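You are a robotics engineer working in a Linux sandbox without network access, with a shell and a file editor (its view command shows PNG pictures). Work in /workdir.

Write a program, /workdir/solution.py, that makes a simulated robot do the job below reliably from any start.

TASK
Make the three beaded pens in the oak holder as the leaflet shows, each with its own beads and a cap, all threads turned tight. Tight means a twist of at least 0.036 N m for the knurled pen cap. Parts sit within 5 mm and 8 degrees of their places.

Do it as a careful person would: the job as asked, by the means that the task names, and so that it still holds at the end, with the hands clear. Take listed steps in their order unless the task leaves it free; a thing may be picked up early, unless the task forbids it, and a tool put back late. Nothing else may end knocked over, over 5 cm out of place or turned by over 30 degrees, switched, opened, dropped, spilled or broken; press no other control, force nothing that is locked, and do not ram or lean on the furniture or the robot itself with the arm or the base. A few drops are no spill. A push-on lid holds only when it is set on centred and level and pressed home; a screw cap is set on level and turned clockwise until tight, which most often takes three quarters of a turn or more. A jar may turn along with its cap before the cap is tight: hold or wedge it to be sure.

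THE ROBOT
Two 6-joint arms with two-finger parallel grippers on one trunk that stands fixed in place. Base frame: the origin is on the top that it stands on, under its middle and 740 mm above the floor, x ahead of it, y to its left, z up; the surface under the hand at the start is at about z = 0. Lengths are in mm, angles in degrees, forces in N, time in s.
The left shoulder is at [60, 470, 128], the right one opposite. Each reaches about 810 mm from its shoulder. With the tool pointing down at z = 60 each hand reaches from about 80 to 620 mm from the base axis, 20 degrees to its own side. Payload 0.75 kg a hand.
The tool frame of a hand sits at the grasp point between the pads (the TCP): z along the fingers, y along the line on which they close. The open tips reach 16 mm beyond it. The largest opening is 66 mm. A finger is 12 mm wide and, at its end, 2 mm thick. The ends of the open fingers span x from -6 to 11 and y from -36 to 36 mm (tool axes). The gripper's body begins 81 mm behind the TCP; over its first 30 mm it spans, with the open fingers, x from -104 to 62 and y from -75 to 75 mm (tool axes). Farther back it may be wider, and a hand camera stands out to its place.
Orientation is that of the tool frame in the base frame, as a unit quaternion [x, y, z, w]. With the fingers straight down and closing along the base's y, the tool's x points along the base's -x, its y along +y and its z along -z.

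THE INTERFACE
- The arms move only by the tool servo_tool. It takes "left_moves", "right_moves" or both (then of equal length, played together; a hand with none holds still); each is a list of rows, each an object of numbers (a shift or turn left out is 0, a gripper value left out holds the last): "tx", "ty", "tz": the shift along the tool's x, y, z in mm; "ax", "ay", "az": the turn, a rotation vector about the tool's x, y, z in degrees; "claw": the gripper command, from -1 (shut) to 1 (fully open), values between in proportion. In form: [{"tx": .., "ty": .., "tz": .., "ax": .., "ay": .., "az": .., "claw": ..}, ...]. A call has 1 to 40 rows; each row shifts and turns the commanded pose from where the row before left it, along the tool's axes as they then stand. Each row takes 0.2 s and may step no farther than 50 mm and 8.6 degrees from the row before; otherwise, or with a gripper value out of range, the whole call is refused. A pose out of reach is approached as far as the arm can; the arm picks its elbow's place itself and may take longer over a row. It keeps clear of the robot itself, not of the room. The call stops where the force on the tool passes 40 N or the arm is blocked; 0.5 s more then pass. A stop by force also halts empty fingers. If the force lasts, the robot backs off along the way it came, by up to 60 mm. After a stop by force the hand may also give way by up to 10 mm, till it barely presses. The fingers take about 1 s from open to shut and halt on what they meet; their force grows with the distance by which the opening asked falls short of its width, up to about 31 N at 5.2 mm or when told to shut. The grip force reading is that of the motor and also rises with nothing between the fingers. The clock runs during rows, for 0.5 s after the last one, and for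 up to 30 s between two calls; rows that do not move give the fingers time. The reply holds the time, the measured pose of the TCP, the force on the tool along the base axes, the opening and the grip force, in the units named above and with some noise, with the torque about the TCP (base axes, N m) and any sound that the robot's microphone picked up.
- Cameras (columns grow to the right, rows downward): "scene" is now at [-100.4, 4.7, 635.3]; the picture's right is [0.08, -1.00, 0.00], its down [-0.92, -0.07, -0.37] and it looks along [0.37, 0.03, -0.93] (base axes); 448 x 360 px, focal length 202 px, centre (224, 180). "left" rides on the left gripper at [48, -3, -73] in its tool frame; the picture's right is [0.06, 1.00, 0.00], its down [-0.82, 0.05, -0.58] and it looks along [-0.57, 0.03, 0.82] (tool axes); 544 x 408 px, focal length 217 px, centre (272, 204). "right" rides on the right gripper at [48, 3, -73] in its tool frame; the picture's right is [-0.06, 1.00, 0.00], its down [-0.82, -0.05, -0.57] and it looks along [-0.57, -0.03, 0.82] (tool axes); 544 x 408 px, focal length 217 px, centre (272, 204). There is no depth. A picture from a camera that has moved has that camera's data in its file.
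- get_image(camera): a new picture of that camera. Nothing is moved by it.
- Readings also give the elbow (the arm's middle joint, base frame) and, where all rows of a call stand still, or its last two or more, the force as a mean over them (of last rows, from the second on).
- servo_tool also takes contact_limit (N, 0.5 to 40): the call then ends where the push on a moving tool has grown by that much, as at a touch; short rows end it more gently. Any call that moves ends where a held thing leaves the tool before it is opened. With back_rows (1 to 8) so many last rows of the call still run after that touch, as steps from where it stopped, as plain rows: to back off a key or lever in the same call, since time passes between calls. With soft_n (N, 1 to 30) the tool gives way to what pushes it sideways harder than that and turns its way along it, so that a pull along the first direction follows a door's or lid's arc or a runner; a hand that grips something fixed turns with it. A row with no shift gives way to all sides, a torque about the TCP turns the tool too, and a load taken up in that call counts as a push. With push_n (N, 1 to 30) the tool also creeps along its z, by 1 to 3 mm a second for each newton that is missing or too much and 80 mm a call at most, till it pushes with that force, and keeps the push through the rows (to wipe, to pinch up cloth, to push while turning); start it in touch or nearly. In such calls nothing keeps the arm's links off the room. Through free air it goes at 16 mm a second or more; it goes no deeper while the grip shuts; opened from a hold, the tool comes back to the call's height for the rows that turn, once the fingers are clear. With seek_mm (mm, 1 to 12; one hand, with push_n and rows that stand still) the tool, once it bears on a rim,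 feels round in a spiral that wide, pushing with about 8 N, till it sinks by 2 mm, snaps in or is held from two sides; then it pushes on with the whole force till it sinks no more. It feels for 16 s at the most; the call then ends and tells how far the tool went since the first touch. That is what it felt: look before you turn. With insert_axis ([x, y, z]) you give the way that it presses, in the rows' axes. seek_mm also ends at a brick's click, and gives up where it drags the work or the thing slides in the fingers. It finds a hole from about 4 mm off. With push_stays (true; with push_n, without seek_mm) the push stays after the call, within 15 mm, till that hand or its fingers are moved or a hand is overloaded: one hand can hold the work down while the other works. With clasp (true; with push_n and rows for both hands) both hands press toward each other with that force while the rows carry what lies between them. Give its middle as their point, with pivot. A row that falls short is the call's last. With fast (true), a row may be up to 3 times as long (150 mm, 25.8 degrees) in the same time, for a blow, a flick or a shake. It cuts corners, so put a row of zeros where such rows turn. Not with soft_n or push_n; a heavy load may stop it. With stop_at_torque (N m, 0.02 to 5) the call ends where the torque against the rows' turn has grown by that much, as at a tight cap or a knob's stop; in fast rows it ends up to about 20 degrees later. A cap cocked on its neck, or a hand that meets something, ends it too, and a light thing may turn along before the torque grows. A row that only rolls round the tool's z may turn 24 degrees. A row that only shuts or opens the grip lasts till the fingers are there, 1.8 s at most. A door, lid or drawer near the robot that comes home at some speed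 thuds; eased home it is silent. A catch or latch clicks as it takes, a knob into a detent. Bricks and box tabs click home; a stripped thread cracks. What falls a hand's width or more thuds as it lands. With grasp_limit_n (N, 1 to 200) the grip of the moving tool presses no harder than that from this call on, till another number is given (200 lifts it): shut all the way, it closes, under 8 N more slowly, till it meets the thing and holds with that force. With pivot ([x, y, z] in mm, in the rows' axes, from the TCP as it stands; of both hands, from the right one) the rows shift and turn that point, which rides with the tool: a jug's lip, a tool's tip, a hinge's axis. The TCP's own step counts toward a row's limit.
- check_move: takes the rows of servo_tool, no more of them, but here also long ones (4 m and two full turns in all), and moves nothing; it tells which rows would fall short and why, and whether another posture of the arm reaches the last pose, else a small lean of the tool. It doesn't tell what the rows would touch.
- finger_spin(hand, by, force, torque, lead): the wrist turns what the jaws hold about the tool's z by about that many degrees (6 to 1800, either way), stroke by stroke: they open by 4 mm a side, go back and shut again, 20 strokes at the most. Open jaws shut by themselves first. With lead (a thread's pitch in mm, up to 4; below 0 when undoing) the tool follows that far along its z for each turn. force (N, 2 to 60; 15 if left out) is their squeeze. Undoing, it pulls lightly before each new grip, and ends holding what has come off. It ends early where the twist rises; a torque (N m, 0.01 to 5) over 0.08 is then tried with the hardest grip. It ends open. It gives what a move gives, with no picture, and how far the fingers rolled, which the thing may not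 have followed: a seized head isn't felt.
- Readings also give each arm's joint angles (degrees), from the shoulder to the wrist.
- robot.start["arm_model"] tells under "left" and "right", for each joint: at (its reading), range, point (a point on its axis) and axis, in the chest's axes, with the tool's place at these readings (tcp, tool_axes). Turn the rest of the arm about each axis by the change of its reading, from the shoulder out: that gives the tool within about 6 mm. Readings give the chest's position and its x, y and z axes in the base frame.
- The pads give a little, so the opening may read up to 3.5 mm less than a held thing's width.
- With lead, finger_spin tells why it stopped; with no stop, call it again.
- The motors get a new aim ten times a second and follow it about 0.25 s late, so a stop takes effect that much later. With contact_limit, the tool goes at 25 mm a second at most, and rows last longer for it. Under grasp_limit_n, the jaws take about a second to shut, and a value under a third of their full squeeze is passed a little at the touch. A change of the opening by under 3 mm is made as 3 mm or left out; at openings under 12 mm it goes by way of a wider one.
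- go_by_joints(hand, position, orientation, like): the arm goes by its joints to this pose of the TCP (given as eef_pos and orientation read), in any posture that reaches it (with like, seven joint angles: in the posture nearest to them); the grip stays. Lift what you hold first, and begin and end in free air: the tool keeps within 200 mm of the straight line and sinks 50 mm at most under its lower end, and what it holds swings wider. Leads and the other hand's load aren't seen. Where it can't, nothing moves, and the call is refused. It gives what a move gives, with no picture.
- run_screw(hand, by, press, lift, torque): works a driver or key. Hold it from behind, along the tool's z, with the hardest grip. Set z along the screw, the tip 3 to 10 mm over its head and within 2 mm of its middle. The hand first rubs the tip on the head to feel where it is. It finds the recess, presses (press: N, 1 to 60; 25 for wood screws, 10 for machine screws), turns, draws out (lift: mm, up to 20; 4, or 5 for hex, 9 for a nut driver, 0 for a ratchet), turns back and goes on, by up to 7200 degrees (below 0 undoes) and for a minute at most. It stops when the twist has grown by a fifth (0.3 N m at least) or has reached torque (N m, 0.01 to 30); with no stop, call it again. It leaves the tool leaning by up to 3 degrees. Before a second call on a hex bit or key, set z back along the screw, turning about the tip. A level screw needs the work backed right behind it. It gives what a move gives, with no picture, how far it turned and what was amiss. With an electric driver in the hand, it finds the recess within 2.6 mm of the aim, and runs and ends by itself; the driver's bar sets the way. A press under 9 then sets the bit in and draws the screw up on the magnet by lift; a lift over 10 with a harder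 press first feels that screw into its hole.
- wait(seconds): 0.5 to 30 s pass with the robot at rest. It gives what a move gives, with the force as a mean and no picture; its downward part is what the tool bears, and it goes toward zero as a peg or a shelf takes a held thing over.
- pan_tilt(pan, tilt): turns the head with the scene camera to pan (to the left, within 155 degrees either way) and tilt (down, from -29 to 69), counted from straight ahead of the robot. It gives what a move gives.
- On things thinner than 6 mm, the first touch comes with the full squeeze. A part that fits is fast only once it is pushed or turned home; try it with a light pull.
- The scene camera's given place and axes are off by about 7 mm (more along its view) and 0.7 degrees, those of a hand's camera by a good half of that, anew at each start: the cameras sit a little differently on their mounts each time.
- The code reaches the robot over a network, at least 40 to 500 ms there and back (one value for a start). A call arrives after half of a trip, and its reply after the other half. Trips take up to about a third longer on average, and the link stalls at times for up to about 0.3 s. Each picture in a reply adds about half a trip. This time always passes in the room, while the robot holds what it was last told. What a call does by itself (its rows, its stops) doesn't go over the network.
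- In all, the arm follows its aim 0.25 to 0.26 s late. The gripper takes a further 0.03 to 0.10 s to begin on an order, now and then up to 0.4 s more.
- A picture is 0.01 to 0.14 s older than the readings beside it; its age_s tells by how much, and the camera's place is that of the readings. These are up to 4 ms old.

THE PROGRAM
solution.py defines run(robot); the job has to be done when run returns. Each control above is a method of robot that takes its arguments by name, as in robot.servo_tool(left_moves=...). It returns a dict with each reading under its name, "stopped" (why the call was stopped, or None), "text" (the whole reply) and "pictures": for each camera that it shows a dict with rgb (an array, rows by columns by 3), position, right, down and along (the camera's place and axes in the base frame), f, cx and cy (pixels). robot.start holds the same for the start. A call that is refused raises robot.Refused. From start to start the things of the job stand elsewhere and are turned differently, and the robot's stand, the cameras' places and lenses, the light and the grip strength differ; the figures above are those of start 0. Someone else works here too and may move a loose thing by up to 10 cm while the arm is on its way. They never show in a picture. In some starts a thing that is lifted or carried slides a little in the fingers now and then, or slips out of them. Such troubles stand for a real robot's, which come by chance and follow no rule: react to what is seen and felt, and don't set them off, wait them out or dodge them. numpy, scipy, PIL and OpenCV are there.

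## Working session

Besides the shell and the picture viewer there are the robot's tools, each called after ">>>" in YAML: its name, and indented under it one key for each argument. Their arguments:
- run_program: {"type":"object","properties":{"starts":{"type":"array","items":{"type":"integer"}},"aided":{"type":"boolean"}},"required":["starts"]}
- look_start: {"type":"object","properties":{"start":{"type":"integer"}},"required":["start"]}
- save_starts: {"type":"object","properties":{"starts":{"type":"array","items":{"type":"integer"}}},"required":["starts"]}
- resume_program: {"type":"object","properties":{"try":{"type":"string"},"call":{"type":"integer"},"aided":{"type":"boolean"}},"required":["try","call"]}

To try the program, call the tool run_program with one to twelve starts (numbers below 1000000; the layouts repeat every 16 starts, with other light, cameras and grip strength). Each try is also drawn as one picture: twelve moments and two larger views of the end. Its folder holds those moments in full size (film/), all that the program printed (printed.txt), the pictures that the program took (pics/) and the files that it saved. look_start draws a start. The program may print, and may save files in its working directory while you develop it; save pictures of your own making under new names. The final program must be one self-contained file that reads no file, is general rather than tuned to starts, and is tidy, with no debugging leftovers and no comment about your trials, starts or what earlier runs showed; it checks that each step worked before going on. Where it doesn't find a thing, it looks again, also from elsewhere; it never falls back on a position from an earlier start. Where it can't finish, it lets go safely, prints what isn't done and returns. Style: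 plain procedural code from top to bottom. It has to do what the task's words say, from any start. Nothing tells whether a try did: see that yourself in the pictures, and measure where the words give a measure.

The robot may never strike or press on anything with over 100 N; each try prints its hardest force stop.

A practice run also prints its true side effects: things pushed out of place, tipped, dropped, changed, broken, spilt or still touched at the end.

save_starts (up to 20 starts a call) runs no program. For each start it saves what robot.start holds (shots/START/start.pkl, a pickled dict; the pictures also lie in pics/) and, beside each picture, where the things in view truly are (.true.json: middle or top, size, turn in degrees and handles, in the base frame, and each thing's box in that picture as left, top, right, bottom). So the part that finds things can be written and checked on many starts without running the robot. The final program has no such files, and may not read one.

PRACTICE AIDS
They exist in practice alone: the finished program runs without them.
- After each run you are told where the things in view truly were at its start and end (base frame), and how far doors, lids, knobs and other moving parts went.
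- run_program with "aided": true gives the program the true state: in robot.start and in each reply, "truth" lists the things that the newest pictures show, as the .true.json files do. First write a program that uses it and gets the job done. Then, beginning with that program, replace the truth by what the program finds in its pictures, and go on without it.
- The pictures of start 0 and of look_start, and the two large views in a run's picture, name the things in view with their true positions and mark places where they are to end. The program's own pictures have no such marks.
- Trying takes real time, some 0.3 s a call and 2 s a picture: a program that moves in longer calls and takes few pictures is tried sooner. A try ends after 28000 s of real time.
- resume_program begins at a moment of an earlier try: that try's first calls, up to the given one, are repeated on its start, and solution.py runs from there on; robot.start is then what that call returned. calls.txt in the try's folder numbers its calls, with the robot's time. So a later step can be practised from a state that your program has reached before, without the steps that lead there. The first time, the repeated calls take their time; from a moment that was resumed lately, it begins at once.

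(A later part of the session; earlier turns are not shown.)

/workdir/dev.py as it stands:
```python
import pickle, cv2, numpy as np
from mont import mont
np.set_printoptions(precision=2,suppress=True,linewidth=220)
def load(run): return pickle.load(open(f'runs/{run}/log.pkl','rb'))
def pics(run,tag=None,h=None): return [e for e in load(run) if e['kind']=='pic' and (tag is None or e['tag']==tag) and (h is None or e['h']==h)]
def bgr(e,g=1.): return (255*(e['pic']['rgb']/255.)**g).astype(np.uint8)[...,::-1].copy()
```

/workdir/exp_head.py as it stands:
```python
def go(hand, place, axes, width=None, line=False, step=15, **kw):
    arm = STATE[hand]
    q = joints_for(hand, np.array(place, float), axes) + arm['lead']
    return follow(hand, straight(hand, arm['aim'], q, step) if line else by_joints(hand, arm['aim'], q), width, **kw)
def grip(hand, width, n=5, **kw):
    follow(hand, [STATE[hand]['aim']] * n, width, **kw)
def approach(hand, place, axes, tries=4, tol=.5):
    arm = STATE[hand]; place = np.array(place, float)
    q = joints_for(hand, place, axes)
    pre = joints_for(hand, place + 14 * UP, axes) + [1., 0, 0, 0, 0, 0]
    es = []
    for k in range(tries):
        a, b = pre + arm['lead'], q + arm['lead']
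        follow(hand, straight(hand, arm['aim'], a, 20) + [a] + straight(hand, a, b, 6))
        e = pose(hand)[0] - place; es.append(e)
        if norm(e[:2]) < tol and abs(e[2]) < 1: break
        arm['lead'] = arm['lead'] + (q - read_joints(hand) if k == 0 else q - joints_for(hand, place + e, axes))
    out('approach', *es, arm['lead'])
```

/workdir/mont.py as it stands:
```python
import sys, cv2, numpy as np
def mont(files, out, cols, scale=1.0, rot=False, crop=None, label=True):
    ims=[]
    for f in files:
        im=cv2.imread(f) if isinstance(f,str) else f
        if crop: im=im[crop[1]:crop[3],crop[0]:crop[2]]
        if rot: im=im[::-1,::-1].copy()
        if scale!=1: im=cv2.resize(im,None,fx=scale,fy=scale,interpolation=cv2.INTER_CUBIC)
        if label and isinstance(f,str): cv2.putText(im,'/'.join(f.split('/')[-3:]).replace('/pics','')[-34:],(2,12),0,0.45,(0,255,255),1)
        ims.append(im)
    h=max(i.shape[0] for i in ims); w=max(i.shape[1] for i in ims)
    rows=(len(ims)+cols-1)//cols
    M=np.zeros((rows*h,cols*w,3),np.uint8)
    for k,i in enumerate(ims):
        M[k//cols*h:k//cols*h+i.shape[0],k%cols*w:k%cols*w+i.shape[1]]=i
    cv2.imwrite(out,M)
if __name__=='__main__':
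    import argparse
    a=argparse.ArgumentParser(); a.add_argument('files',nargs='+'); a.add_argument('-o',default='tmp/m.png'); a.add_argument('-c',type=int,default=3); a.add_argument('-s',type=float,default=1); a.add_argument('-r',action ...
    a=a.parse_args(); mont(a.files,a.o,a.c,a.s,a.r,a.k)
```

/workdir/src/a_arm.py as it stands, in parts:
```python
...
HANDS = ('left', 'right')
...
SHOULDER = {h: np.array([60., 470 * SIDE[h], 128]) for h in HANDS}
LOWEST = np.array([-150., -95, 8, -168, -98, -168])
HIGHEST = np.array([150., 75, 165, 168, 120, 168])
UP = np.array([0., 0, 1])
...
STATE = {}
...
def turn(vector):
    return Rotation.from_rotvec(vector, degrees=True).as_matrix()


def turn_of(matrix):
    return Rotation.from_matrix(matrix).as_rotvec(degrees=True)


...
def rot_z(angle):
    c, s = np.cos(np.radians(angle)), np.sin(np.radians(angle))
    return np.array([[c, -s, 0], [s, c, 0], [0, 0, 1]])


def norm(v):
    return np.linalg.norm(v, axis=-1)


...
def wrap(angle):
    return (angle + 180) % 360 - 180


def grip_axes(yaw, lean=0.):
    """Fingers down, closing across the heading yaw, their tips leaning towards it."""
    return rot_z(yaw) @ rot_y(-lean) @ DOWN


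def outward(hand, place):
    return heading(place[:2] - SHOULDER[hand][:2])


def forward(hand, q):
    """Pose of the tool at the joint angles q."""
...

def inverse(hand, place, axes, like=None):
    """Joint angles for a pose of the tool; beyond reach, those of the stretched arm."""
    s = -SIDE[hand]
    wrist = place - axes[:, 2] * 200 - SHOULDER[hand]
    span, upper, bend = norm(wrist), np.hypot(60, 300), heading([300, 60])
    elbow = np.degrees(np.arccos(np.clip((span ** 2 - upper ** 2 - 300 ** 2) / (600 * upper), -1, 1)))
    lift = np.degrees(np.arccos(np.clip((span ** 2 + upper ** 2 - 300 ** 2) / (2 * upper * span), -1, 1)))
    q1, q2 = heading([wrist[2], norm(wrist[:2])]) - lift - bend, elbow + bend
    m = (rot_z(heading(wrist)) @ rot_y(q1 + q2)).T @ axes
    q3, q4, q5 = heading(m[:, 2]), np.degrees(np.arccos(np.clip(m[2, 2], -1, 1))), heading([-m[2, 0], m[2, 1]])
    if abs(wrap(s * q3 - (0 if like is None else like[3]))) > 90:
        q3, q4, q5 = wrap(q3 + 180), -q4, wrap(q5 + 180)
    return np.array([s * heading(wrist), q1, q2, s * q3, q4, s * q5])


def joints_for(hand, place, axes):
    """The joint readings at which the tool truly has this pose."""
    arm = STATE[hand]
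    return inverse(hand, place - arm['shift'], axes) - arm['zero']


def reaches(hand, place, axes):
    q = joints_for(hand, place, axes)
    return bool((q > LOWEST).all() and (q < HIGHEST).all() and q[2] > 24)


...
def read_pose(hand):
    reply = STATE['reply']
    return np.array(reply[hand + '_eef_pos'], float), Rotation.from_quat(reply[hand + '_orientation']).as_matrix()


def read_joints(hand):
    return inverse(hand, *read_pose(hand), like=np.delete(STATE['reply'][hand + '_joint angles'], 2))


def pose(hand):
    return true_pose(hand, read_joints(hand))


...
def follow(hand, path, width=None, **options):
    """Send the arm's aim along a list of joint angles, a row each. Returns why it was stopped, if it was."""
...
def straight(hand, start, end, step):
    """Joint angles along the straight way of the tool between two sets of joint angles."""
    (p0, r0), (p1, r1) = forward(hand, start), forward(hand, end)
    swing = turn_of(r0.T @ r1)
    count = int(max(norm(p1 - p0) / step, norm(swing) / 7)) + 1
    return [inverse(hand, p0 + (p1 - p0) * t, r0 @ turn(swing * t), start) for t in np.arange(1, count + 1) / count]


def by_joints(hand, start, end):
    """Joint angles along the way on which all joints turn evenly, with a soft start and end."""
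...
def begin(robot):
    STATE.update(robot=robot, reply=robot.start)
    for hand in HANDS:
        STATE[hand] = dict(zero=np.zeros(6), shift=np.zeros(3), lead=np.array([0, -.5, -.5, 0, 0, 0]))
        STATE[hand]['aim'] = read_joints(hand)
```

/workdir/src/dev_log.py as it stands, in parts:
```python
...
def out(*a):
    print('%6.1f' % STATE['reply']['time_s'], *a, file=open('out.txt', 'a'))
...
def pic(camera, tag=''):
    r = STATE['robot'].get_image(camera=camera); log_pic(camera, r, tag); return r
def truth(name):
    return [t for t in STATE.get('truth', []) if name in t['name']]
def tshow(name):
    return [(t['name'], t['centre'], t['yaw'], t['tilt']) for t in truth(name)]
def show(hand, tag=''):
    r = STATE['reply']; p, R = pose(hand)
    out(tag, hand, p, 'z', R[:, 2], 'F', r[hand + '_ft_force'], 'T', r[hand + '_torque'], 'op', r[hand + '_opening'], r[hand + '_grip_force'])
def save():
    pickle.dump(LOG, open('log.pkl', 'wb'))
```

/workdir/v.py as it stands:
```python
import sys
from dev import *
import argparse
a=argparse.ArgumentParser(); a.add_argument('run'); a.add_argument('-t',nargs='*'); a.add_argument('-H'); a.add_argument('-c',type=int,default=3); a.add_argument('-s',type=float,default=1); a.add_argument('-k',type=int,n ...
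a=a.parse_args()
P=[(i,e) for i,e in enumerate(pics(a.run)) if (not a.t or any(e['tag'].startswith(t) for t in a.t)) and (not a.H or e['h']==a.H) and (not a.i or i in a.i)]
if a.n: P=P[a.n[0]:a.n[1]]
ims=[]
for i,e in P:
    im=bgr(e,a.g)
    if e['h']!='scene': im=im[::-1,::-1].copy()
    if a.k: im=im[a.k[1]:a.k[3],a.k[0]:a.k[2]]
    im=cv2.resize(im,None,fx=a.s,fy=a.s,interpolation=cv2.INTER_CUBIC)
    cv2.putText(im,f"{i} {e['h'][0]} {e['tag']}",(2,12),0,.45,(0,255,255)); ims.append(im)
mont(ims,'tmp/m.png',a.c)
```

View /workdir/tmp/m.png

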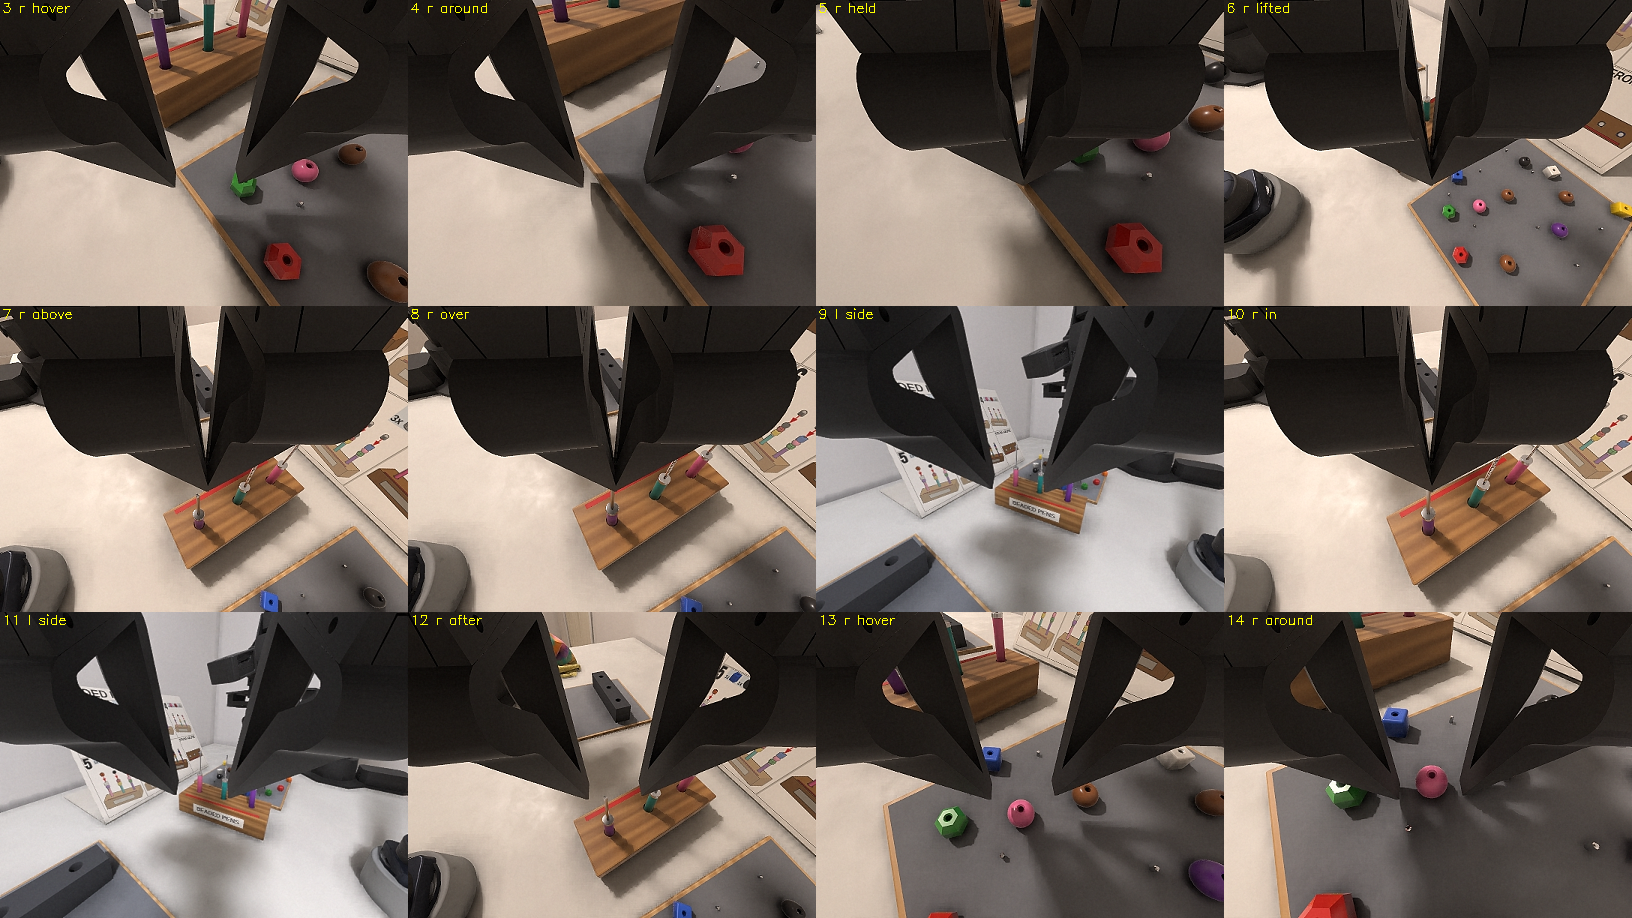

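```bash
cd /workdir && cut -c1-150 runs/010_start0/out.txt | grep " in [0-9]" | awk 'NR>4' ; python3 v.py 010_start0 -i 15 17 18 20 25 27 28 30 -c 4 -s 2.5 -k 195 160 355 360
```

```text
 229.0 in 16 right [226.9  -21.55 158.32] z [ 0.01  0.02 -1.  ] F [1.4, 7.3, 13.1] T [-0.13, 0.01, -0.03] op 0.0 24.4
 230.4 in 20 right [226.9  -21.36 158.42] z [ 0.01  0.03 -1.  ] F [2.3, 5.7, 15.5] T [-0.14, 0.09, -0.01] op 0.0 24.5
 231.8 in 24 right [227.11 -20.97 158.32] z [ 0.01  0.03 -1.  ] F [1.8, 6.7, 18.0] T [-0.13, 0.05, 0.0] op 0.0 24.6
 233.1 in 28 right [227.21 -20.19 158.22] z [ 0.01  0.04 -1.  ] F [1.7, 4.4, 21.0] T [-0.2, 0.09, -0.03] op 0.0 24.1
 273.4 in 0 right [225.59 -22.8  161.72] z [-0. -0. -1.] F [0.0, 2.0, 4.0] T [-0.08, 0.08, 0.1] op 16.8 31.0
 274.8 in 4 right [226.81 -20.81 160.42] z [ 0.  0. -1.] F [1.9, 6.4, 10.1] T [-0.08, 0.11, 0.07] op 16.8 30.8
 276.1 in 8 right [227.12 -19.82 160.32] z [ 0.    0.01 -1.  ] F [1.7, 7.1, 13.8] T [-0.11, 0.11, 0.1] op 16.8 31.0
 277.5 in 12 right [227.42 -19.34 160.22] z [ 0.01  0.02 -1.  ] F [1.3, 7.1, 16.6] T [-0.12, 0.12, 0.05] op 16.8 31.2
 278.8 in 16 right [228.72 -19.36 157.62] z [ 0.01  0.02 -1.  ] F [0.6, 2.4, 13.8] T [-0.05, 0.19, 0.02] op 16.8 31.1
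 280.1 in 20 right [229.63 -18.77 156.22] z [ 0.01  0.03 -1.  ] F [-0.2, 1.7, 16.5] T [-0.14, 0.13, -0.07] op 16.8 30.9
 281.4 in 24 right [230.1  -20.03 142.34] z [ 0.    0.01 -1.  ] F [1.7, 4.8, 10.2] T [-0.1, 0.09, -0.1] op 12.0 31.2
 282.8 in 28 right [230.21 -18.94 141.45] z [ 0.    0.01 -1.  ] F [-0.1, 1.3, 11.1] T [-0.14, 0.06, -0.11] op 12.0 30.3
 321.3 in 0 right [228.1  -22.81 161.11] z [ 0. -0. -1.] F [-0.2, 1.4, 3.3] T [-0.13, -0.01, -0.09] op 15.2 31.2
 322.7 in 4 right [228.6  -22.23 158.72] z [ 0.  0. -1.] F [0.2, 5.1, 7.4] T [-0.17, 0.01, -0.03] op 15.2 31.7
 324.1 in 8 right [229.22 -20.34 158.71] z [ 0.01  0.01 -1.  ] F [2.3, 8.0, 11.3] T [-0.13, 0.1, -0.09] op 15.2 30.7
 325.4 in 12 right [229.42 -19.95 158.31] z [ 0.01  0.02 -1.  ] F [2.2, 6.8, 13.5] T [-0.11, 0.04, -0.06] op 15.2 30.9
 326.9 in 16 right [229.93 -19.06 157.62] z [ 0.01  0.03 -1.  ] F [0.6, 3.4, 14.2] T [-0.15, 0.14, -0.06] op 15.2 31.2
 328.2 in 20 right [229.49 -20.83 144.73] z [ 0.01  0.01 -1.  ] F [0.1, 2.9, 2.6] T [-0.12, 0.07, -0.09] op 15.2 30.8
 329.6 in 24 right [229.99 -20.05 138.35] z [ 0.  0. -1.] F [1.3, 3.4, 3.3] T [-0.07, 0.03, -0.01] op 15.2 30.7
 330.9 in 28 right [230.19 -19.88 134.15] z [ 0.    0.01 -1.  ] F [0.3, 2.7, 4.1] T [-0.05, 0.0, -0.06] op 15.2 30.9
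```

View /workdir/tmp/m.png

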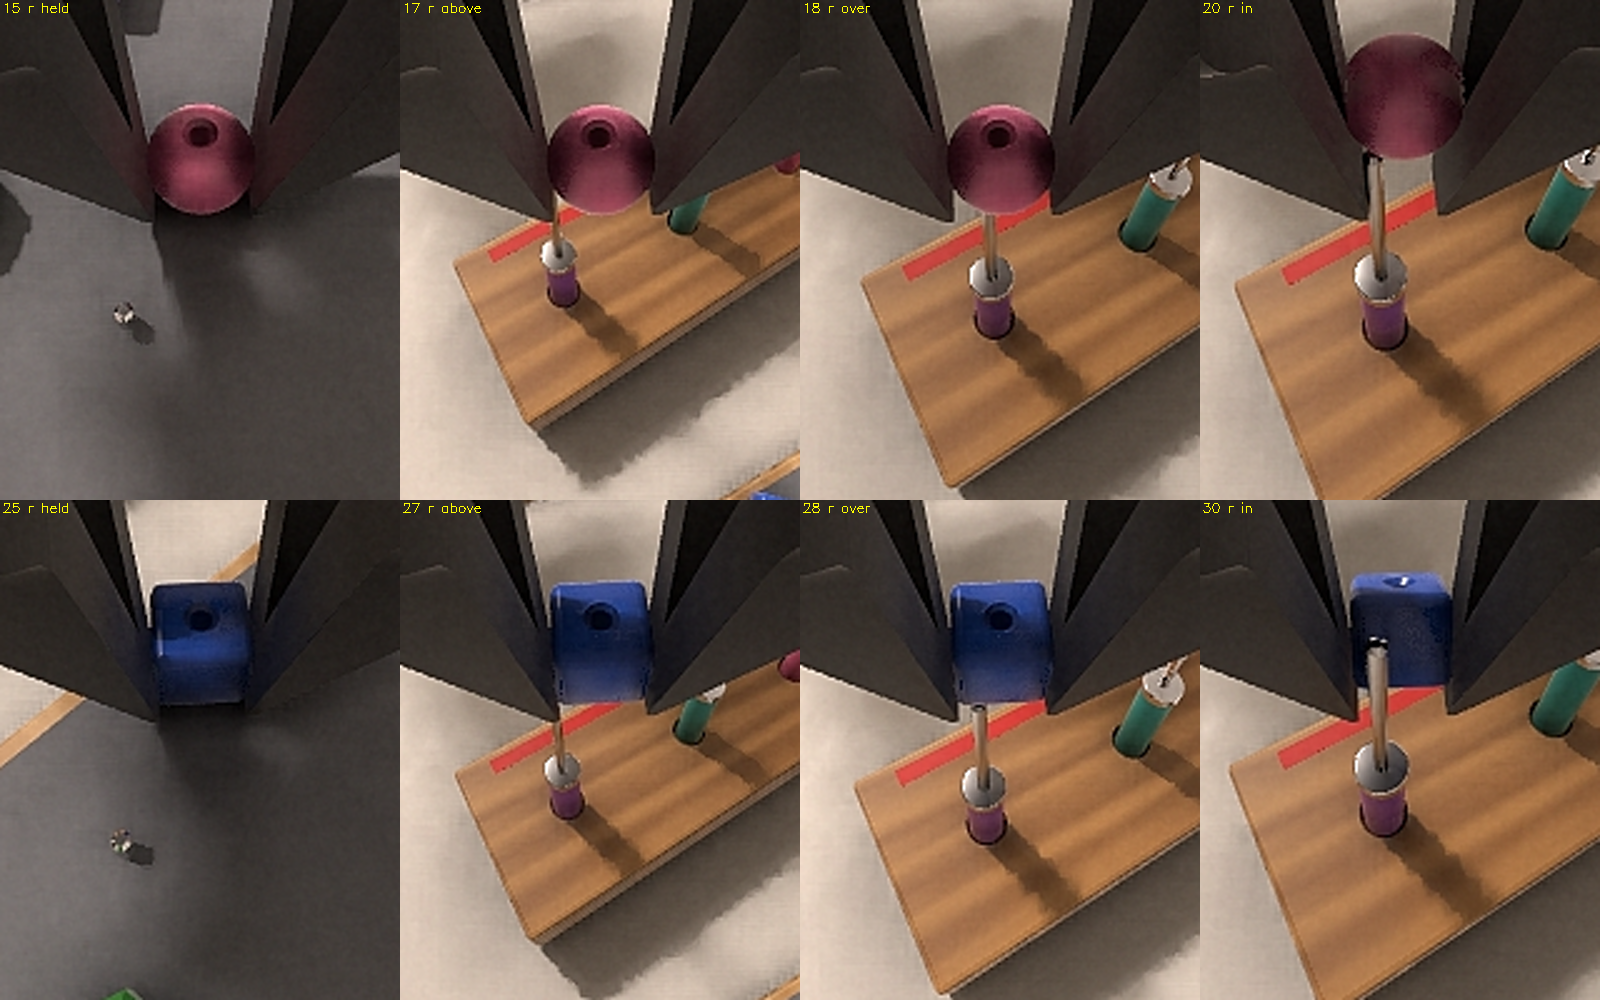

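```bash
cd /workdir
cat > exp.py <<'E'
def jac(hand, q):
    p0, R0 = forward(hand, q); J = []
    for d in np.eye(6) * .01:
        p, R = forward(hand, q + d); J.append(np.r_[(p - p0) / 1000, np.radians(turn_of(R @ R0.T))] / np.radians(.01))
    return np.array(J)
def tau(hand):
    r = STATE['reply']
    return jac(hand, read_joints(hand)) @ np.r_[r.get(hand + '_mean force', r[hand + '_ft_force']), r[hand + '_torque']]
def run(robot):
    begin(robot)
    go('left', [200, 300, 220], grip_axes(-60, 0))
    h = 'right'
    for t in (np.array([250., -120, 175]), np.array([340., 20, 175])):
        R = grip_axes(outward(h, t) + 35, 29) ; R = grip_axes(outward(h, t) + 35 + 180, -29)
        go(h, t + 20 * UP, R)
        q = joints_for(h, t, R); out('q', q)
        rad = rot_z(outward(h, t))
        for name, d, n in (('a', [1.5, -2, -1.5, 1.5, 1.5, 1.5], 1), ('b', [1.5, -2, -1.5, 1.5, 1.5, 1.5], 2), ('c', [1.5, -2, -1.5, 1.5, 1.5, 1.5], 5), ('d', [2.5, -3, -2.5, 2, 2, 2], 3)):
            es = []; d = np.array(d)
            for k in range(7):
                follow(h, [q + d * .5, q + d, q + d] + [q + d * (1 - (i + 1) / n) for i in range(n)])
                es.append(np.r_[(forward(h, read_joints(h))[0] - forward(h, q)[0]) @ rad, read_joints(h) - q])
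            es = np.array(es[1:]); out(name, 'mean', es.mean(0), 'sd', es.std(0), 'tau', tau(h))
        p0 = pose(h)[0]
        for k in range(1, 8):
            follow(h, [q + [0, .4 * k, 0, 0, 0, 0]]); out('j1', (pose(h)[0] - p0) @ rad, read_joints(h) - q, tau(h))
        for k in range(3):
            follow(h, [STATE[h]['aim']] * 15); out('hold', (pose(h)[0] - p0) @ rad, read_joints(h) - q, tau(h))
E
cat src/a_arm.py src/dev_log.py exp_head.py exp.py > solution.py
cat > an6.py <<'E'
from dev import *
import sys; sys.path.insert(0,'src')
from a_arm import *
exec(open('exp.py').read().split('def tau')[0])
for run in ('008_start0','008_start9'):
    L=[e for e in load(run) if e['kind']=='q']
    brk=[i for i in range(1,len(L)) if np.abs(L[i]['q']-L[i-1]['q']).max()>5][0]
    for seg in (L[2:brk],L[brk+2:]):
        E=np.array([b['qs'][-1]-b['q'] for b in seg]); T=np.array([jac('right',b['q'])@np.r_[b['F'],b['T']] for b in seg])
        for j in range(6):
            k=np.polyfit(E[:,j],T[:,j],1); print('J%d kp %.2f bias %.2f sd(deg) %.2f'%(j,k[0],-k[1]/k[0],np.std(T[:,j]-np.polyval(k,E[:,j]))/abs(k[0])),end=' | ')
        print()
E
python3 an6.py
```

```text
J0 kp -0.82 bias 0.03 sd(deg) 0.22 | J1 kp -0.99 bias -0.43 sd(deg) 0.57 | J2 kp -4.32 bias -0.45 sd(deg) 0.20 | J3 kp -0.21 bias -0.14 sd(deg) 0.76 | J4 kp -1.11 bias -0.03 sd(deg) 0.73 | J5 kp -0.18 bias -0.01 sd(deg) 0.32 | 
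J0 kp -0.83 bias -0.05 sd(deg) 0.29 | J1 kp -0.85 bias -0.80 sd(deg) 1.11 | J2 kp -4.25 bias -0.51 sd(deg) 0.32 | J3 kp 0.05 bias 0.41 sd(deg) 2.94 | J4 kp -1.16 bias 0.22 sd(deg) 1.14 | J5 kp -0.20 bias 0.02 sd(deg) 0.24 | 
J0 kp -0.58 bias 0.06 sd(deg) 0.29 | J1 kp -1.02 bias -0.41 sd(deg) 0.60 | J2 kp -4.49 bias -0.52 sd(deg) 0.20 | J3 kp 0.13 bias 0.15 sd(deg) 0.99 | J4 kp -0.48 bias -0.21 sd(deg) 1.86 | J5 kp -0.16 bias 0.03 sd(deg) 0.37 | 
J0 kp -0.85 bias -0.01 sd(deg) 0.29 | J1 kp -0.70 bias -0.82 sd(deg) 1.42 | J2 kp -3.75 bias -0.49 sd(deg) 0.44 | J3 kp -0.13 bias -0.14 sd(deg) 1.03 | J4 kp -2.43 bias 0.15 sd(deg) 0.56 | J5 kp -0.27 bias -0.02 sd(deg) 0.18 | 
```

>>> run_program:
  starts: [0]
  aided: true

```text
start 0: the program ran to its end; ended at 169 s after 79 calls; force stops 0; side effects: none; picture: runs/011_start0/film.png
truly, at the start (base frame, mm): oak pen holder middle [284.0, -17.0, 23.0], turned -175.0 degrees; pink pen blank middle [363.0, 225.0, 82.0], turned -94.0 degrees; purple round bead middle [323.0, -270.0, 16.0], turned 143.0 degrees; white cube bead middle [396.0, -215.0, 16.0], turned -116.0 degrees; orange faceted bead middle [182.0, -293.0, 16.0], turned 152.0 degrees; teal pen blank middle [370.0, 345.0, 82.0], turned -94.0 degrees; yellow cube bead middle [422.0, -310.0, 16.0], turned -155.0 degrees; black round bead middle [377.0, -176.0, 16.0], turned -142.0 degrees; purple pen blank middle [367.0, 285.0, 82.0], turned -94.0 degrees; pink round bead middle [258.0, -182.0, 16.0], turned 67.0 degrees; blue cube bead middle [264.0, -127.0, 16.0], turned 49.0 degrees; brown round bead middle [305.0, -196.0, 16.0], turned -90.0 degrees; bead board middle [305.0, -224.0, 7.0], turned -90.0 degrees; brown round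 bead middle [375.0, -252.0, 16.0], turned -90.0 degrees; brown round bead middle [235.0, -251.0, 16.0], turned -90.0 degrees; pen blank board middle [307.0, 289.0, 23.0], turned -94.0 degrees
truly, at the end (base frame, mm): oak pen holder middle [284.0, -17.0, 23.0], turned -175.0 degrees; pink pen blank middle [363.0, 225.0, 82.0], turned -94.0 degrees; white cube bead middle [396.0, -215.0, 16.0], turned -116.0 degrees; orange faceted bead middle [182.0, -293.0, 16.0], turned 152.0 degrees; teal pen blank middle [370.0, 345.0, 82.0], turned -94.0 degrees; yellow cube bead middle [422.0, -310.0, 16.0], turned -155.0 degrees; red faceted bead middle [194.0, -210.0, 16.0], turned -154.0 degrees; black round bead middle [377.0, -176.0, 16.0], turned -142.0 degrees; purple pen blank middle [367.0, 285.0, 82.0], turned -94.0 degrees; pink round bead middle [258.0, -182.0, 16.0], turned 67.0 degrees; blue cube bead middle [264.0, -127.0, 16.0], turned 49.0 degrees; beaded pen leaflet middle [563.0, -59.0, 133.0], turned -88.0 degrees; pen blank board middle [307.0, 289.0, 23.0], turned -94.0 degrees; brown round bead middle [305.0, -196.0, 16.0], turned -90.0 degrees; bead board middle [305.0, -224.0, 7.0], turned -90.0 degrees; brown round bead middle [235.0, -251.0, 16.0], turned -90.0 degrees
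```

```bash
cd /workdir && cut -c1-220 runs/011_start0/out.txt
```

```text
   7.2 q [ 51.61  -4.73 110.59  24.6   55.29 124.32]
  19.6 a mean [-0.07  1.94  5.48  0.17 -0.65 -0.13  0.24  0.09 -0.05] sd [0.38 0.37 0.21 0.11 0.12 0.17 0.11 0.21 0.19] tau [ 0.17 -1.18 -1.54  0.53 -0.34  0.12]
  33.3 b mean [ 0.05  1.79  5.75  0.16 -0.66 -0.17  0.22  0.09 -0.08] sd [0.44 0.34 0.33 0.12 0.1  0.08 0.23 0.1  0.24] tau [ 0.5  -1.17 -1.49  0.6  -0.28  0.11]
  51.2 c mean [-0.17  1.84  5.68  0.15 -0.66 -0.16  0.24  0.16 -0.17] sd [0.4  0.73 0.42 0.11 0.13 0.16 0.15 0.18 0.16] tau [ 0.14 -1.61 -1.64  0.5  -0.26  0.11]
  66.4 d mean [ 0.16  2.53  5.75  0.21 -0.64 -0.17  0.39  0.1  -0.13] sd [0.46 0.33 0.33 0.07 0.06 0.05 0.14 0.14 0.2 ] tau [ 0.03 -1.35 -1.54  0.41 -0.26  0.1 ]
  67.5 j1 [-0.45 -0.02 -4.8 ] [ 0.19 -0.13  0.05  0.4   0.04 -0.17] [ 0.37 -0.52  0.03  0.2   0.23  0.06]
  68.7 j1 [ 0.42 -0.57 -6.2 ] [ 0.16  0.12  0.01  0.36 -0.12 -0.42] [ 0.49 -1.23 -1.61  0.53 -0.32  0.02]
  69.9 j1 [ -0.15  -0.99 -10.  ] [ 0.19  0.51  0.14  0.08 -0.1  -0.17] [ 0.35 -0.56  0.15  0.15  0.32  0.01]
  71.0 j1 [  0.44  -1.01 -12.5 ] [ 0.2   0.93  0.09  0.09 -0.11 -0.15] [ 0.27 -1.   -0.75  0.1   0.08 -0.11]
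  72.2 j1 [  0.52  -0.97 -14.2 ] [ 0.13  1.17  0.14  0.3  -0.1  -0.37] [ 0.12 -1.49 -1.4   0.2  -0.16 -0.05]
  73.4 j1 [  0.6   -1.73 -18.1 ] [ 0.14  1.68  0.14  0.   -0.11  0.02] [ 0.25 -0.75 -0.07  0.1   0.23 -0.07]
  74.5 j1 [  0.76  -1.18 -20.7 ] [ 0.13  2.15  0.03  0.15  0.13 -0.07] [ 0.57 -1.03 -0.73  0.32  0.14  0.02]
  78.5 hold [  0.44  -1.24 -21.2 ] [ 0.14  2.06  0.25  0.17 -0.11 -0.06] [ 0.3  -0.9  -0.47  0.17  0.2   0.02]
  82.4 hold [  0.44  -1.24 -21.6 ] [ 0.07  2.16  0.23  0.33 -0.02 -0.2 ] [ 0.25 -0.67 -0.07  0.14  0.35  0.03]
  86.4 hold [  0.44  -1.24 -22.  ] [ 0.07  2.18  0.28  0.35 -0.09 -0.24] [ 0.24 -0.56  0.04  0.06  0.33  0.01]
  88.8 q [ 53.71  26.77  66.84  20.72  65.34 133.26]
 101.3 a mean [ 0.31  3.15  7.45  0.28 -0.42 -0.56  0.09  0.38  0.47] sd [0.4  0.34 0.5  0.07 0.12 0.15 0.16 0.17 0.21] tau [ 0.26 -1.76 -1.13  0.42 -0.09  0.11]
 115.0 b mean [ 0.23  2.38  6.78  0.19 -0.4  -0.49  0.12  0.34  0.24] sd [0.34 0.45 0.41 0.05 0.12 0.22 0.09 0.17 0.05] tau [ 0.46 -1.68 -1.6   0.54 -0.51  0.11]
 133.1 c mean [ 0.25  2.08  6.42  0.1  -0.32 -0.54  0.3   0.43  0.12] sd [0.3  0.52 0.56 0.07 0.09 0.21 0.17 0.16 0.17] tau [ 0.41 -0.95 -0.23  0.32  0.22  0.1 ]
 148.3 d mean [ 0.12  1.95  6.93  0.11 -0.38 -0.53  0.21  0.44  0.14] sd [0.38 0.61 0.47 0.06 0.16 0.36 0.18 0.3  0.17] tau [ 0.25 -1.56 -0.25  0.31  0.42  0.11]
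 149.5 j1 [-0.02 -0.36 -3.2 ] [ 0.15 -0.16 -0.27  0.14  0.31  0.23] [ 0.46 -1.88 -1.28  0.46 -0.18  0.11]
 150.7 j1 [ 0.26 -0.66 -6.9 ] [ 0.2   0.12 -0.13 -0.08  0.12  0.31] [-0.2  -1.76 -1.46  0.28 -0.39  0.09]
 151.8 j1 [  0.15  -0.26 -12.2 ] [ 0.16  0.67 -0.13  0.15  0.32  0.07] [ 1.08 -0.42  0.38  0.27  0.49  0.05]
 153.2 j1 [  0.06  -1.12 -18.4 ] [ 0.12  1.28 -0.16 -0.04  0.48  0.11] [ 0.5  -0.19  1.33 -0.    1.27 -0.06]
 154.4 j1 [  1.07  -0.66 -20.  ] [ 0.18  1.45 -0.1   0.01  0.14 -0.03] [ 0.71 -1.49 -0.42  0.32  0.35  0.06]
 155.5 j1 [  0.37  -1.05 -26.6 ] [ 0.13  2.08 -0.1  -0.04  0.44  0.06] [ 0.32  0.63  2.2  -0.35  1.58 -0.11]
 156.6 j1 [  1.72  -1.2  -27.2 ] [ 0.16  2.16 -0.05 -0.03 -0.02 -0.03] [-0.22 -2.   -1.62  0.1  -0.43 -0.05]
 160.8 hold [  1.79  -1.51 -28.2 ] [ 0.07  2.27 -0.02  0.14 -0.03 -0.11] [ 0.11 -1.82 -1.31  0.19 -0.23 -0.03]
 164.7 hold [  1.54  -1.89 -29.2 ] [ 0.07  2.32  0.03  0.01 -0.02 -0.  ] [ 0.29 -1.46 -0.97  0.21 -0.1  -0.04]
 168.7 hold [  1.5   -2.02 -29.7 ] [ 0.06  2.41 -0.05 -0.01  0.08  0.1 ] [ 0.5  -0.58  0.46  0.07  0.67 -0.02]
```

```bash
cd /workdir && python3 - <<'E'
s=open('src/a_arm.py').read()
s=s.replace("def inverse(hand, place, axes, like=None):","def inverse(hand, place, axes):")
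s=s.replace("""    if abs(wrap(s * q3 - (0 if like is None else like[3]))) > 90:
        q3, q4, q5 = wrap(q3 + 180), -q4, wrap(q5 + 180)
""","")
s=s.replace("inverse(hand, *read_pose(hand), like=np.delete(STATE['reply'][hand + '_joint angles'], 2))","inverse(hand, *read_pose(hand))")
s=s.replace("r0 @ turn(swing * t), start)","r0 @ turn(swing * t))")
s=s.replace("LOWEST = np.array([-150., -95, 8, -168, -98, -168])","LOWEST = np.array([-150., -95, 24, -160, 15, -166])")
s=s.replace("HIGHEST = np.array([150., 75, 165, 168, 120, 168])","HIGHEST = np.array([150., 75, 165, 160, 120, 166])")
s=s.replace(" and q[2] > 24)",")").replace("lead=np.array([0, -.5, -.5, 0, 0, 0])","lead=np.zeros(6)")
open('src/a_arm.py','w').write(s)
E
cat >> exp_head.py <<'E'
RUN_UP = np.array([1.5, -2, -1.5, 1.5, 1.5, 1.5])
SLACK = np.array([.18, -.3, -.3, .15, .15, .15])
def settle(hand, place, axes, tol=.45, tries=8):
    arm = STATE[hand]; place = np.array(place, float)
    q = joints_for(hand, place, axes); es = []
    aim = q + arm['lead']
    for k in range(tries):
        follow(hand, by_joints(hand, arm['aim'], aim + RUN_UP) + [aim + RUN_UP, aim + RUN_UP / 2, aim])
        e = pose(hand)[0] - place; es.append(e)
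        if norm(e[:2]) < tol and abs(e[2]) < 1.2: break
        aim = aim + (q - joints_for(hand, place + e, axes)) * (1 if norm(e) > 1.5 else .5)
    arm['lead'] = aim - q
    out('settle', k + 1, es[0], es[-1])
def dip(hand, depth):
    arm = STATE[hand]
    q = arm['aim'] + SLACK * [1, 0, 1, 1, 1, 1]
    d = np.array([0, np.degrees(depth / norm((pose(hand)[0] - SHOULDER[hand])[:2])), 0, 0, 0, 0])
    n = int(abs(depth) / 3) + 1
    follow(hand, [q + d * (i + 1) / n for i in range(n)])
def rebase(robot):
    for h in HANDS:
        p, R = read_pose(h)
        STATE['reply'] = robot.go_by_joints(hand=h, position=list(p + [0, 0, 20]), orientation=list(Rotation.from_matrix(R).as_quat()))
        STATE[h]['aim'] = inverse(h, p + [0, 0, 20], R); STATE[h]['lead'] = np.array([0, -.3, -.4, 0, 0, 0])
def cal0():
    STATE['left']['zero'] = np.array([0.49,-0.01,0.09,-1.35,-0.39,1.22]); STATE['right']['zero'] = np.array([-0.49,-0.21,0.63,1.12,-0.49,-0.52])
E
cat > exp.py <<'E'
def run(robot):
    begin(robot); cal0(); rebase(robot)
    go('left', [220, 200, 230], grip_axes(-60, 0)); pic('left', 'survey'); out(tshow('cap'))
    go('left', [220, 330, 230], grip_axes(-60, 0)); pic('left', 'survey'); pic('scene'); out(tshow('cap'))
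    caps = [t for t in truth('cap') if t['tilt'] == 0]
    c = np.array(max(caps, key=lambda t: t['centre'][0])['centre'])
    h = 'right'
    pen = np.array([224.5, -23, 70]); R = grip_axes(100, 70)
    out(joints_for(h, pen, R))
    go(h, pen - R[:, 2] * 70 + 20 * UP, R, 30); settle(h, pen - R[:, 2] * 30, R, 1); pic(h, 'side')
    go(h, pen, R, line=True, step=8); show(h); grip(h, 0); show(h, 'pen held'); pic(h, 'side'); out(tshow('purple pen'))
    h = 'left'
    R = grip_axes(outward(h, c))
    go(h, c + 100 * UP, R, 34); pic(h, 'cap'); c = np.array(min(truth('cap'), key=lambda t: norm(np.array(t['centre']) - c))['centre'])
    off = np.array([3., 0, 11.5])
    settle(h, c + 16 * UP - R @ off, R, .7); pic(h, 'cap')
    go(h, c - R @ off, R, line=True, step=6); pic(h, 'cap'); grip(h, 0); show(h, 'cap held'); pic(h, 'held'); out(tshow('cap'))
    off = pose(h)[1].T @ (c - pose(h)[0]); out('off', off)
    go(h, c + 190 * UP, R, line=True)
    tip = np.array([224.5, -23, 143]); R = grip_axes(outward(h, tip))
    go(h, tip + 50 * UP, R)
    grid = [(0, 0)] + [tuple(r * rot_z(a)[:2, 0]) for r, n in ((1.7, 6), (3.2, 12)) for a in np.arange(n) * 360 / n]
    for g in grid:
        t = tip + [*g, 8 + 3] - R @ off
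        settle(h, t, R); p0 = pose(h)[0]
        if g == (0, 0): pic(h, 'over'); pic('right', 'side'); out(tshow('cap'), tshow('purple pen'))
        dip(h, 10); out(np.array(g), pose(h)[0] - p0, STATE['reply'][h + '_ft_force'])
        if pose(h)[0][2] - p0[2] < -5.5: break
        dip(h, -18)
    pic(h, 'in'); pic('right', 'side'); out(tshow('cap'), tshow('purple pen'))
    for k in range(2):
        dip(h, 4); out(pose(h)[0] - p0, STATE['reply'][h + '_ft_force'])
    pic(h, 'in'); pic('right', 'side'); out(tshow('cap'), tshow('purple pen'))
    save()
E
cat src/a_arm.py src/dev_log.py exp_head.py exp.py > solution.py
```

```text
(no output)
```

>>> resume_program:
  try: "009_start0"
  call: 90
  aided: true

```text
start 0: the program ran to its end; ended at 226 s after 43 calls; force stops 0; side effects: bp pen purple is still touched; picture: runs/012_start0/film.png
truly, at the start (base frame, mm): oak pen holder middle [284.0, -17.0, 23.0], turned -175.0 degrees; pink pen blank middle [363.0, 225.0, 82.0], turned -94.0 degrees; purple round bead middle [323.0, -270.0, 16.0], turned 143.0 degrees; white cube bead middle [396.0, -215.0, 16.0], turned -116.0 degrees; orange faceted bead middle [182.0, -293.0, 16.0], turned 152.0 degrees; teal pen blank middle [370.0, 345.0, 82.0], turned -94.0 degrees; yellow cube bead middle [422.0, -310.0, 16.0], turned -155.0 degrees; black round bead middle [377.0, -176.0, 16.0], turned -142.0 degrees; purple pen blank middle [367.0, 285.0, 82.0], turned -94.0 degrees; pink round bead middle [258.0, -182.0, 16.0], turned 67.0 degrees; blue cube bead middle [264.0, -127.0, 16.0], turned 49.0 degrees; brown round bead middle [305.0, -196.0, 16.0], turned -90.0 degrees; bead board middle [305.0, -224.0, 7.0], turned -90.0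 degrees; brown round bead middle [375.0, -252.0, 16.0], turned -90.0 degrees; brown round bead middle [235.0, -251.0, 16.0], turned -90.0 degrees; pen blank board middle [307.0, 289.0, 23.0], turned -94.0 degrees
truly, at the end (base frame, mm): oak pen holder middle [285.0, -17.0, 23.0], turned -175.0 degrees; pink pen blank middle [344.0, -12.0, 74.0], turned -161.0 degrees; orange faceted bead middle [182.0, -293.0, 16.0], turned 152.0 degrees; teal pen blank middle [285.0, -17.0, 74.0], turned -160.0 degrees; purple pen blank middle [225.0, -23.0, 74.0], turned -171.0 degrees; green faceted bead middle [182.0, -150.0, 16.0], turned 147.0 degrees; bead board middle [305.0, -224.0, 7.0], turned -90.0 degrees; beaded pen leaflet middle [563.0, -59.0, 133.0], turned -88.0 degrees; pen blank board middle [302.0, 293.0, 23.0], turned -93.0 degrees
```

```bash
cd /workdir && cut -c1-250 runs/012_start0/out.txt; python3 v.py 012_start0 -c 4 -s .75
```

```text
 162.1 [('knurled pen cap', [81.0, 212.0, 8.0], -67.0, 0)]
 164.7 [('knurled pen cap', [222.0, 401.0, 16.0], -171.0, 0), ('knurled pen cap', [81.0, 212.0, 8.0], -67.0, 0), ('knurled pen cap', [218.0, 333.0, 16.0], 172.0, 0)]
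 164.7 [  53.52   20.72  125.15  115.46   50.67 -147.59]
 173.6 settle 2 [0.32 2.08 1.45] [-0.38  0.28  0.23]
 175.9  right [224.78 -28.61  65.81] z [-0.17  0.92 -0.35] F [-3.5, -5.7, 3.3] T [0.05, 0.1, 0.09] op 29.9 0.0
 178.3 pen held right [224.71 -27.04  65.88] z [-0.16  0.92 -0.35] F [-3.2, -4.5, 3.3] T [-0.03, -0.09, -0.05] op 9.2 31.1
 178.3 [('purple pen blank', [224.0, -23.0, 74.0], -169.0, 0)]
 187.8 settle 3 [ 1.39 -2.43  2.24] [ 0.23 -0.29 -0.18]
 193.0 cap held left [224.75 401.22  26.35] z [ 0.01 -0.01 -1.  ] F [-0.8, -1.5, 2.5] T [-0.01, 0.09, 0.07] op 0.0 24.4
 193.0 [('knurled pen cap', [218.0, 333.0, 16.0], 172.0, 0)]
 193.0 off [ 2.54 -1.24 10.33]
 217.2 settle 8 [ 1.98  0.49 -2.98] [-1.21  0.48  1.33]
 217.2 [] [('purple pen blank', [225.0, -22.0, 74.0], -171.0, 1)]
 220.3 [0 0] [ 0.39 -0.9  -8.02] [-4.7, 10.6, 1.7]
 220.3 [] [('purple pen blank', [225.0, -22.0, 74.0], -171.0, 1)]
 222.8 [ 0.39 -1.   -8.02] [-2.6, 10.4, 2.2]
 224.2 [ 0.48 -1.1  -8.03] [-3.4, 13.2, 4.3]
 224.2 [] [('purple pen blank', [225.0, -23.0, 74.0], -171.0, 0)]
```

View /workdir/tmp/m.png

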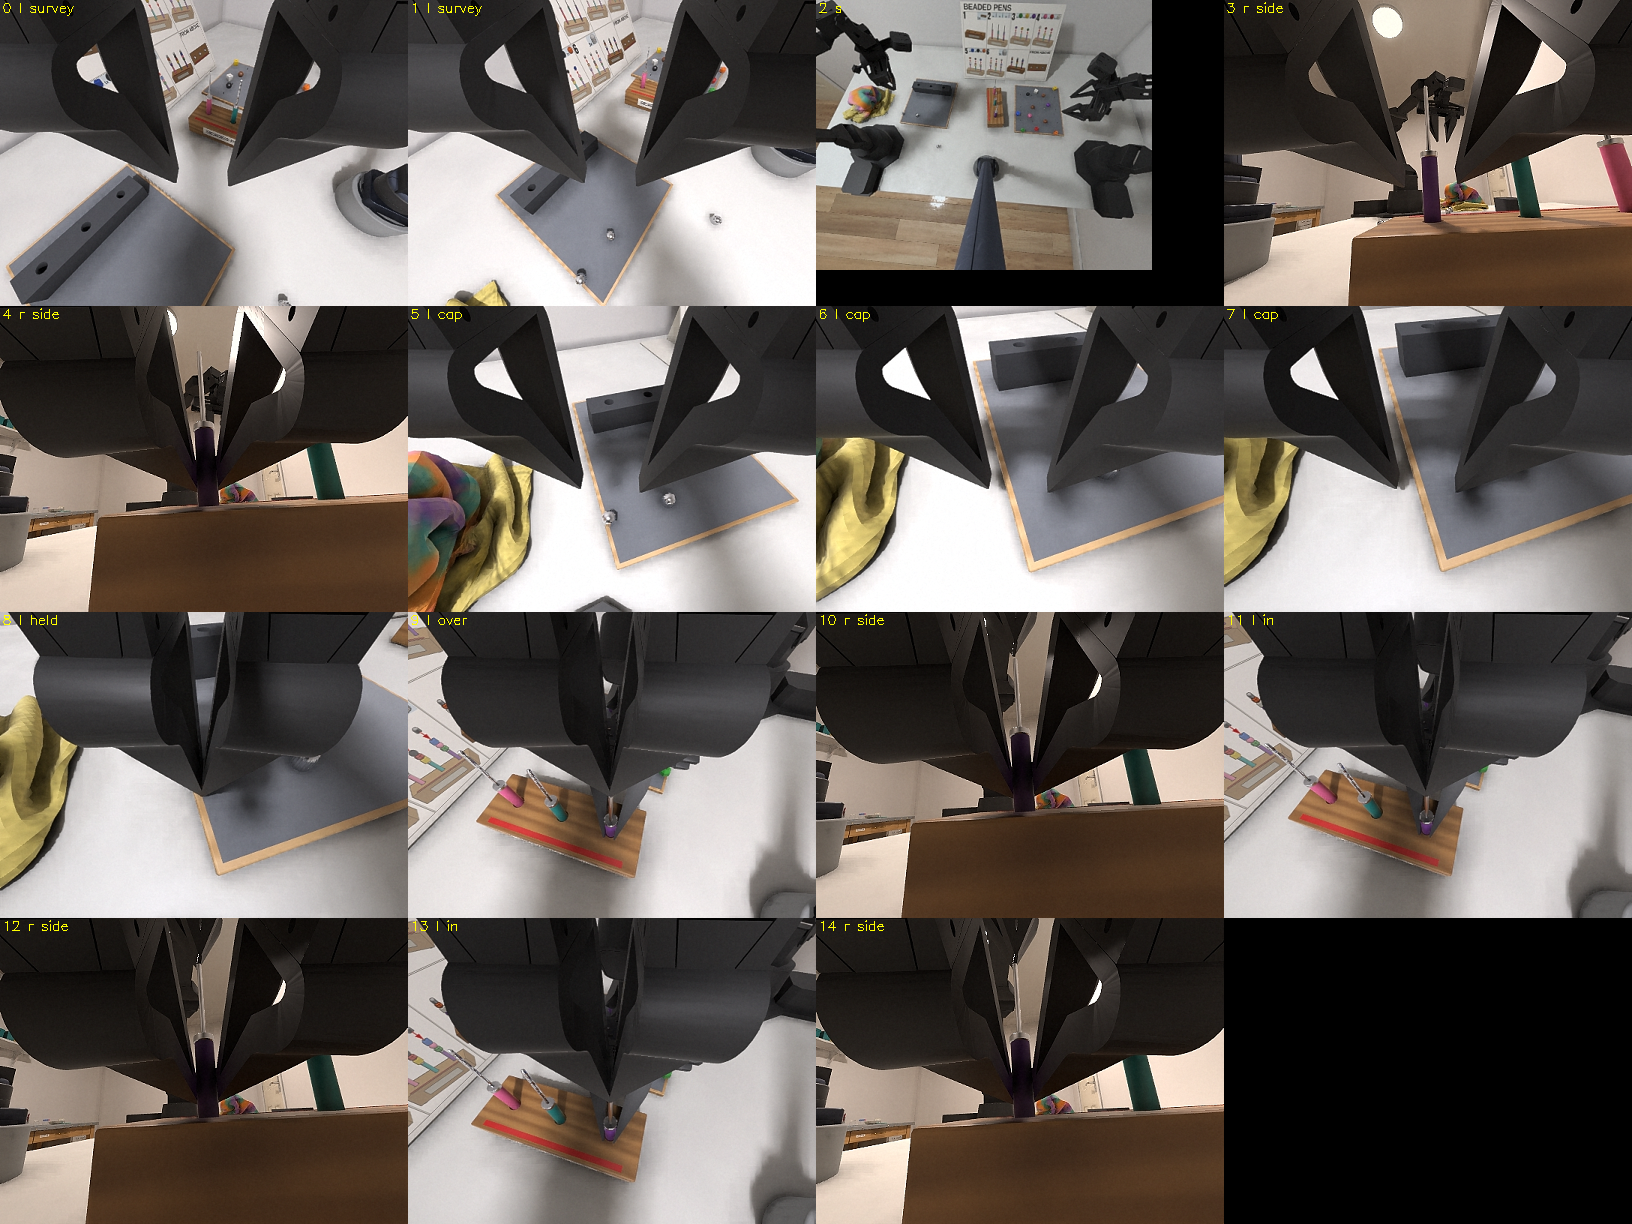

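```bash
cd /workdir && python3 - <<'E'
from dev import *
for i,e in enumerate(pics('012_start0')[:9]): print(i,e['r']['time_s'],[(t['centre'],t['tilt']) for t in e['truth'] if 'cap' in t['name']])
E
python3 mont.py -c 4 -s .6 -o tmp/m.png $(ls runs/012_start0/film/*.png | head -12); ls runs/012_start0/film
```

```text
0 162.1 [([81.0, 212.0, 8.0], 0)]
1 164.7 [([222.0, 401.0, 16.0], 0), ([81.0, 212.0, 8.0], 0), ([218.0, 333.0, 16.0], 0)]
2 164.7 [([222.0, 401.0, 16.0], 0), ([81.0, 212.0, 8.0], 0), ([218.0, 333.0, 16.0], 0)]
3 173.6 [([222.0, 401.0, 16.0], 0), ([81.0, 212.0, 8.0], 0), ([218.0, 333.0, 16.0], 0)]
4 178.3 [([222.0, 401.0, 16.0], 0), ([81.0, 212.0, 8.0], 0), ([218.0, 333.0, 16.0], 0)]
5 181.3 [([222.0, 401.0, 16.0], 0), ([218.0, 333.0, 16.0], 0)]
6 187.8 [([218.0, 333.0, 16.0], 0)]
7 190.0 []
8 193.0 [([218.0, 333.0, 16.0], 0)]
00_155s.png
01_165s.png
02_165s.png
03_166s.png
04_176s.png
05_186s.png
06_186s.png
07_197s.png
08_209s.png
09_220s.png
10_220s.png
11_226s.png
```

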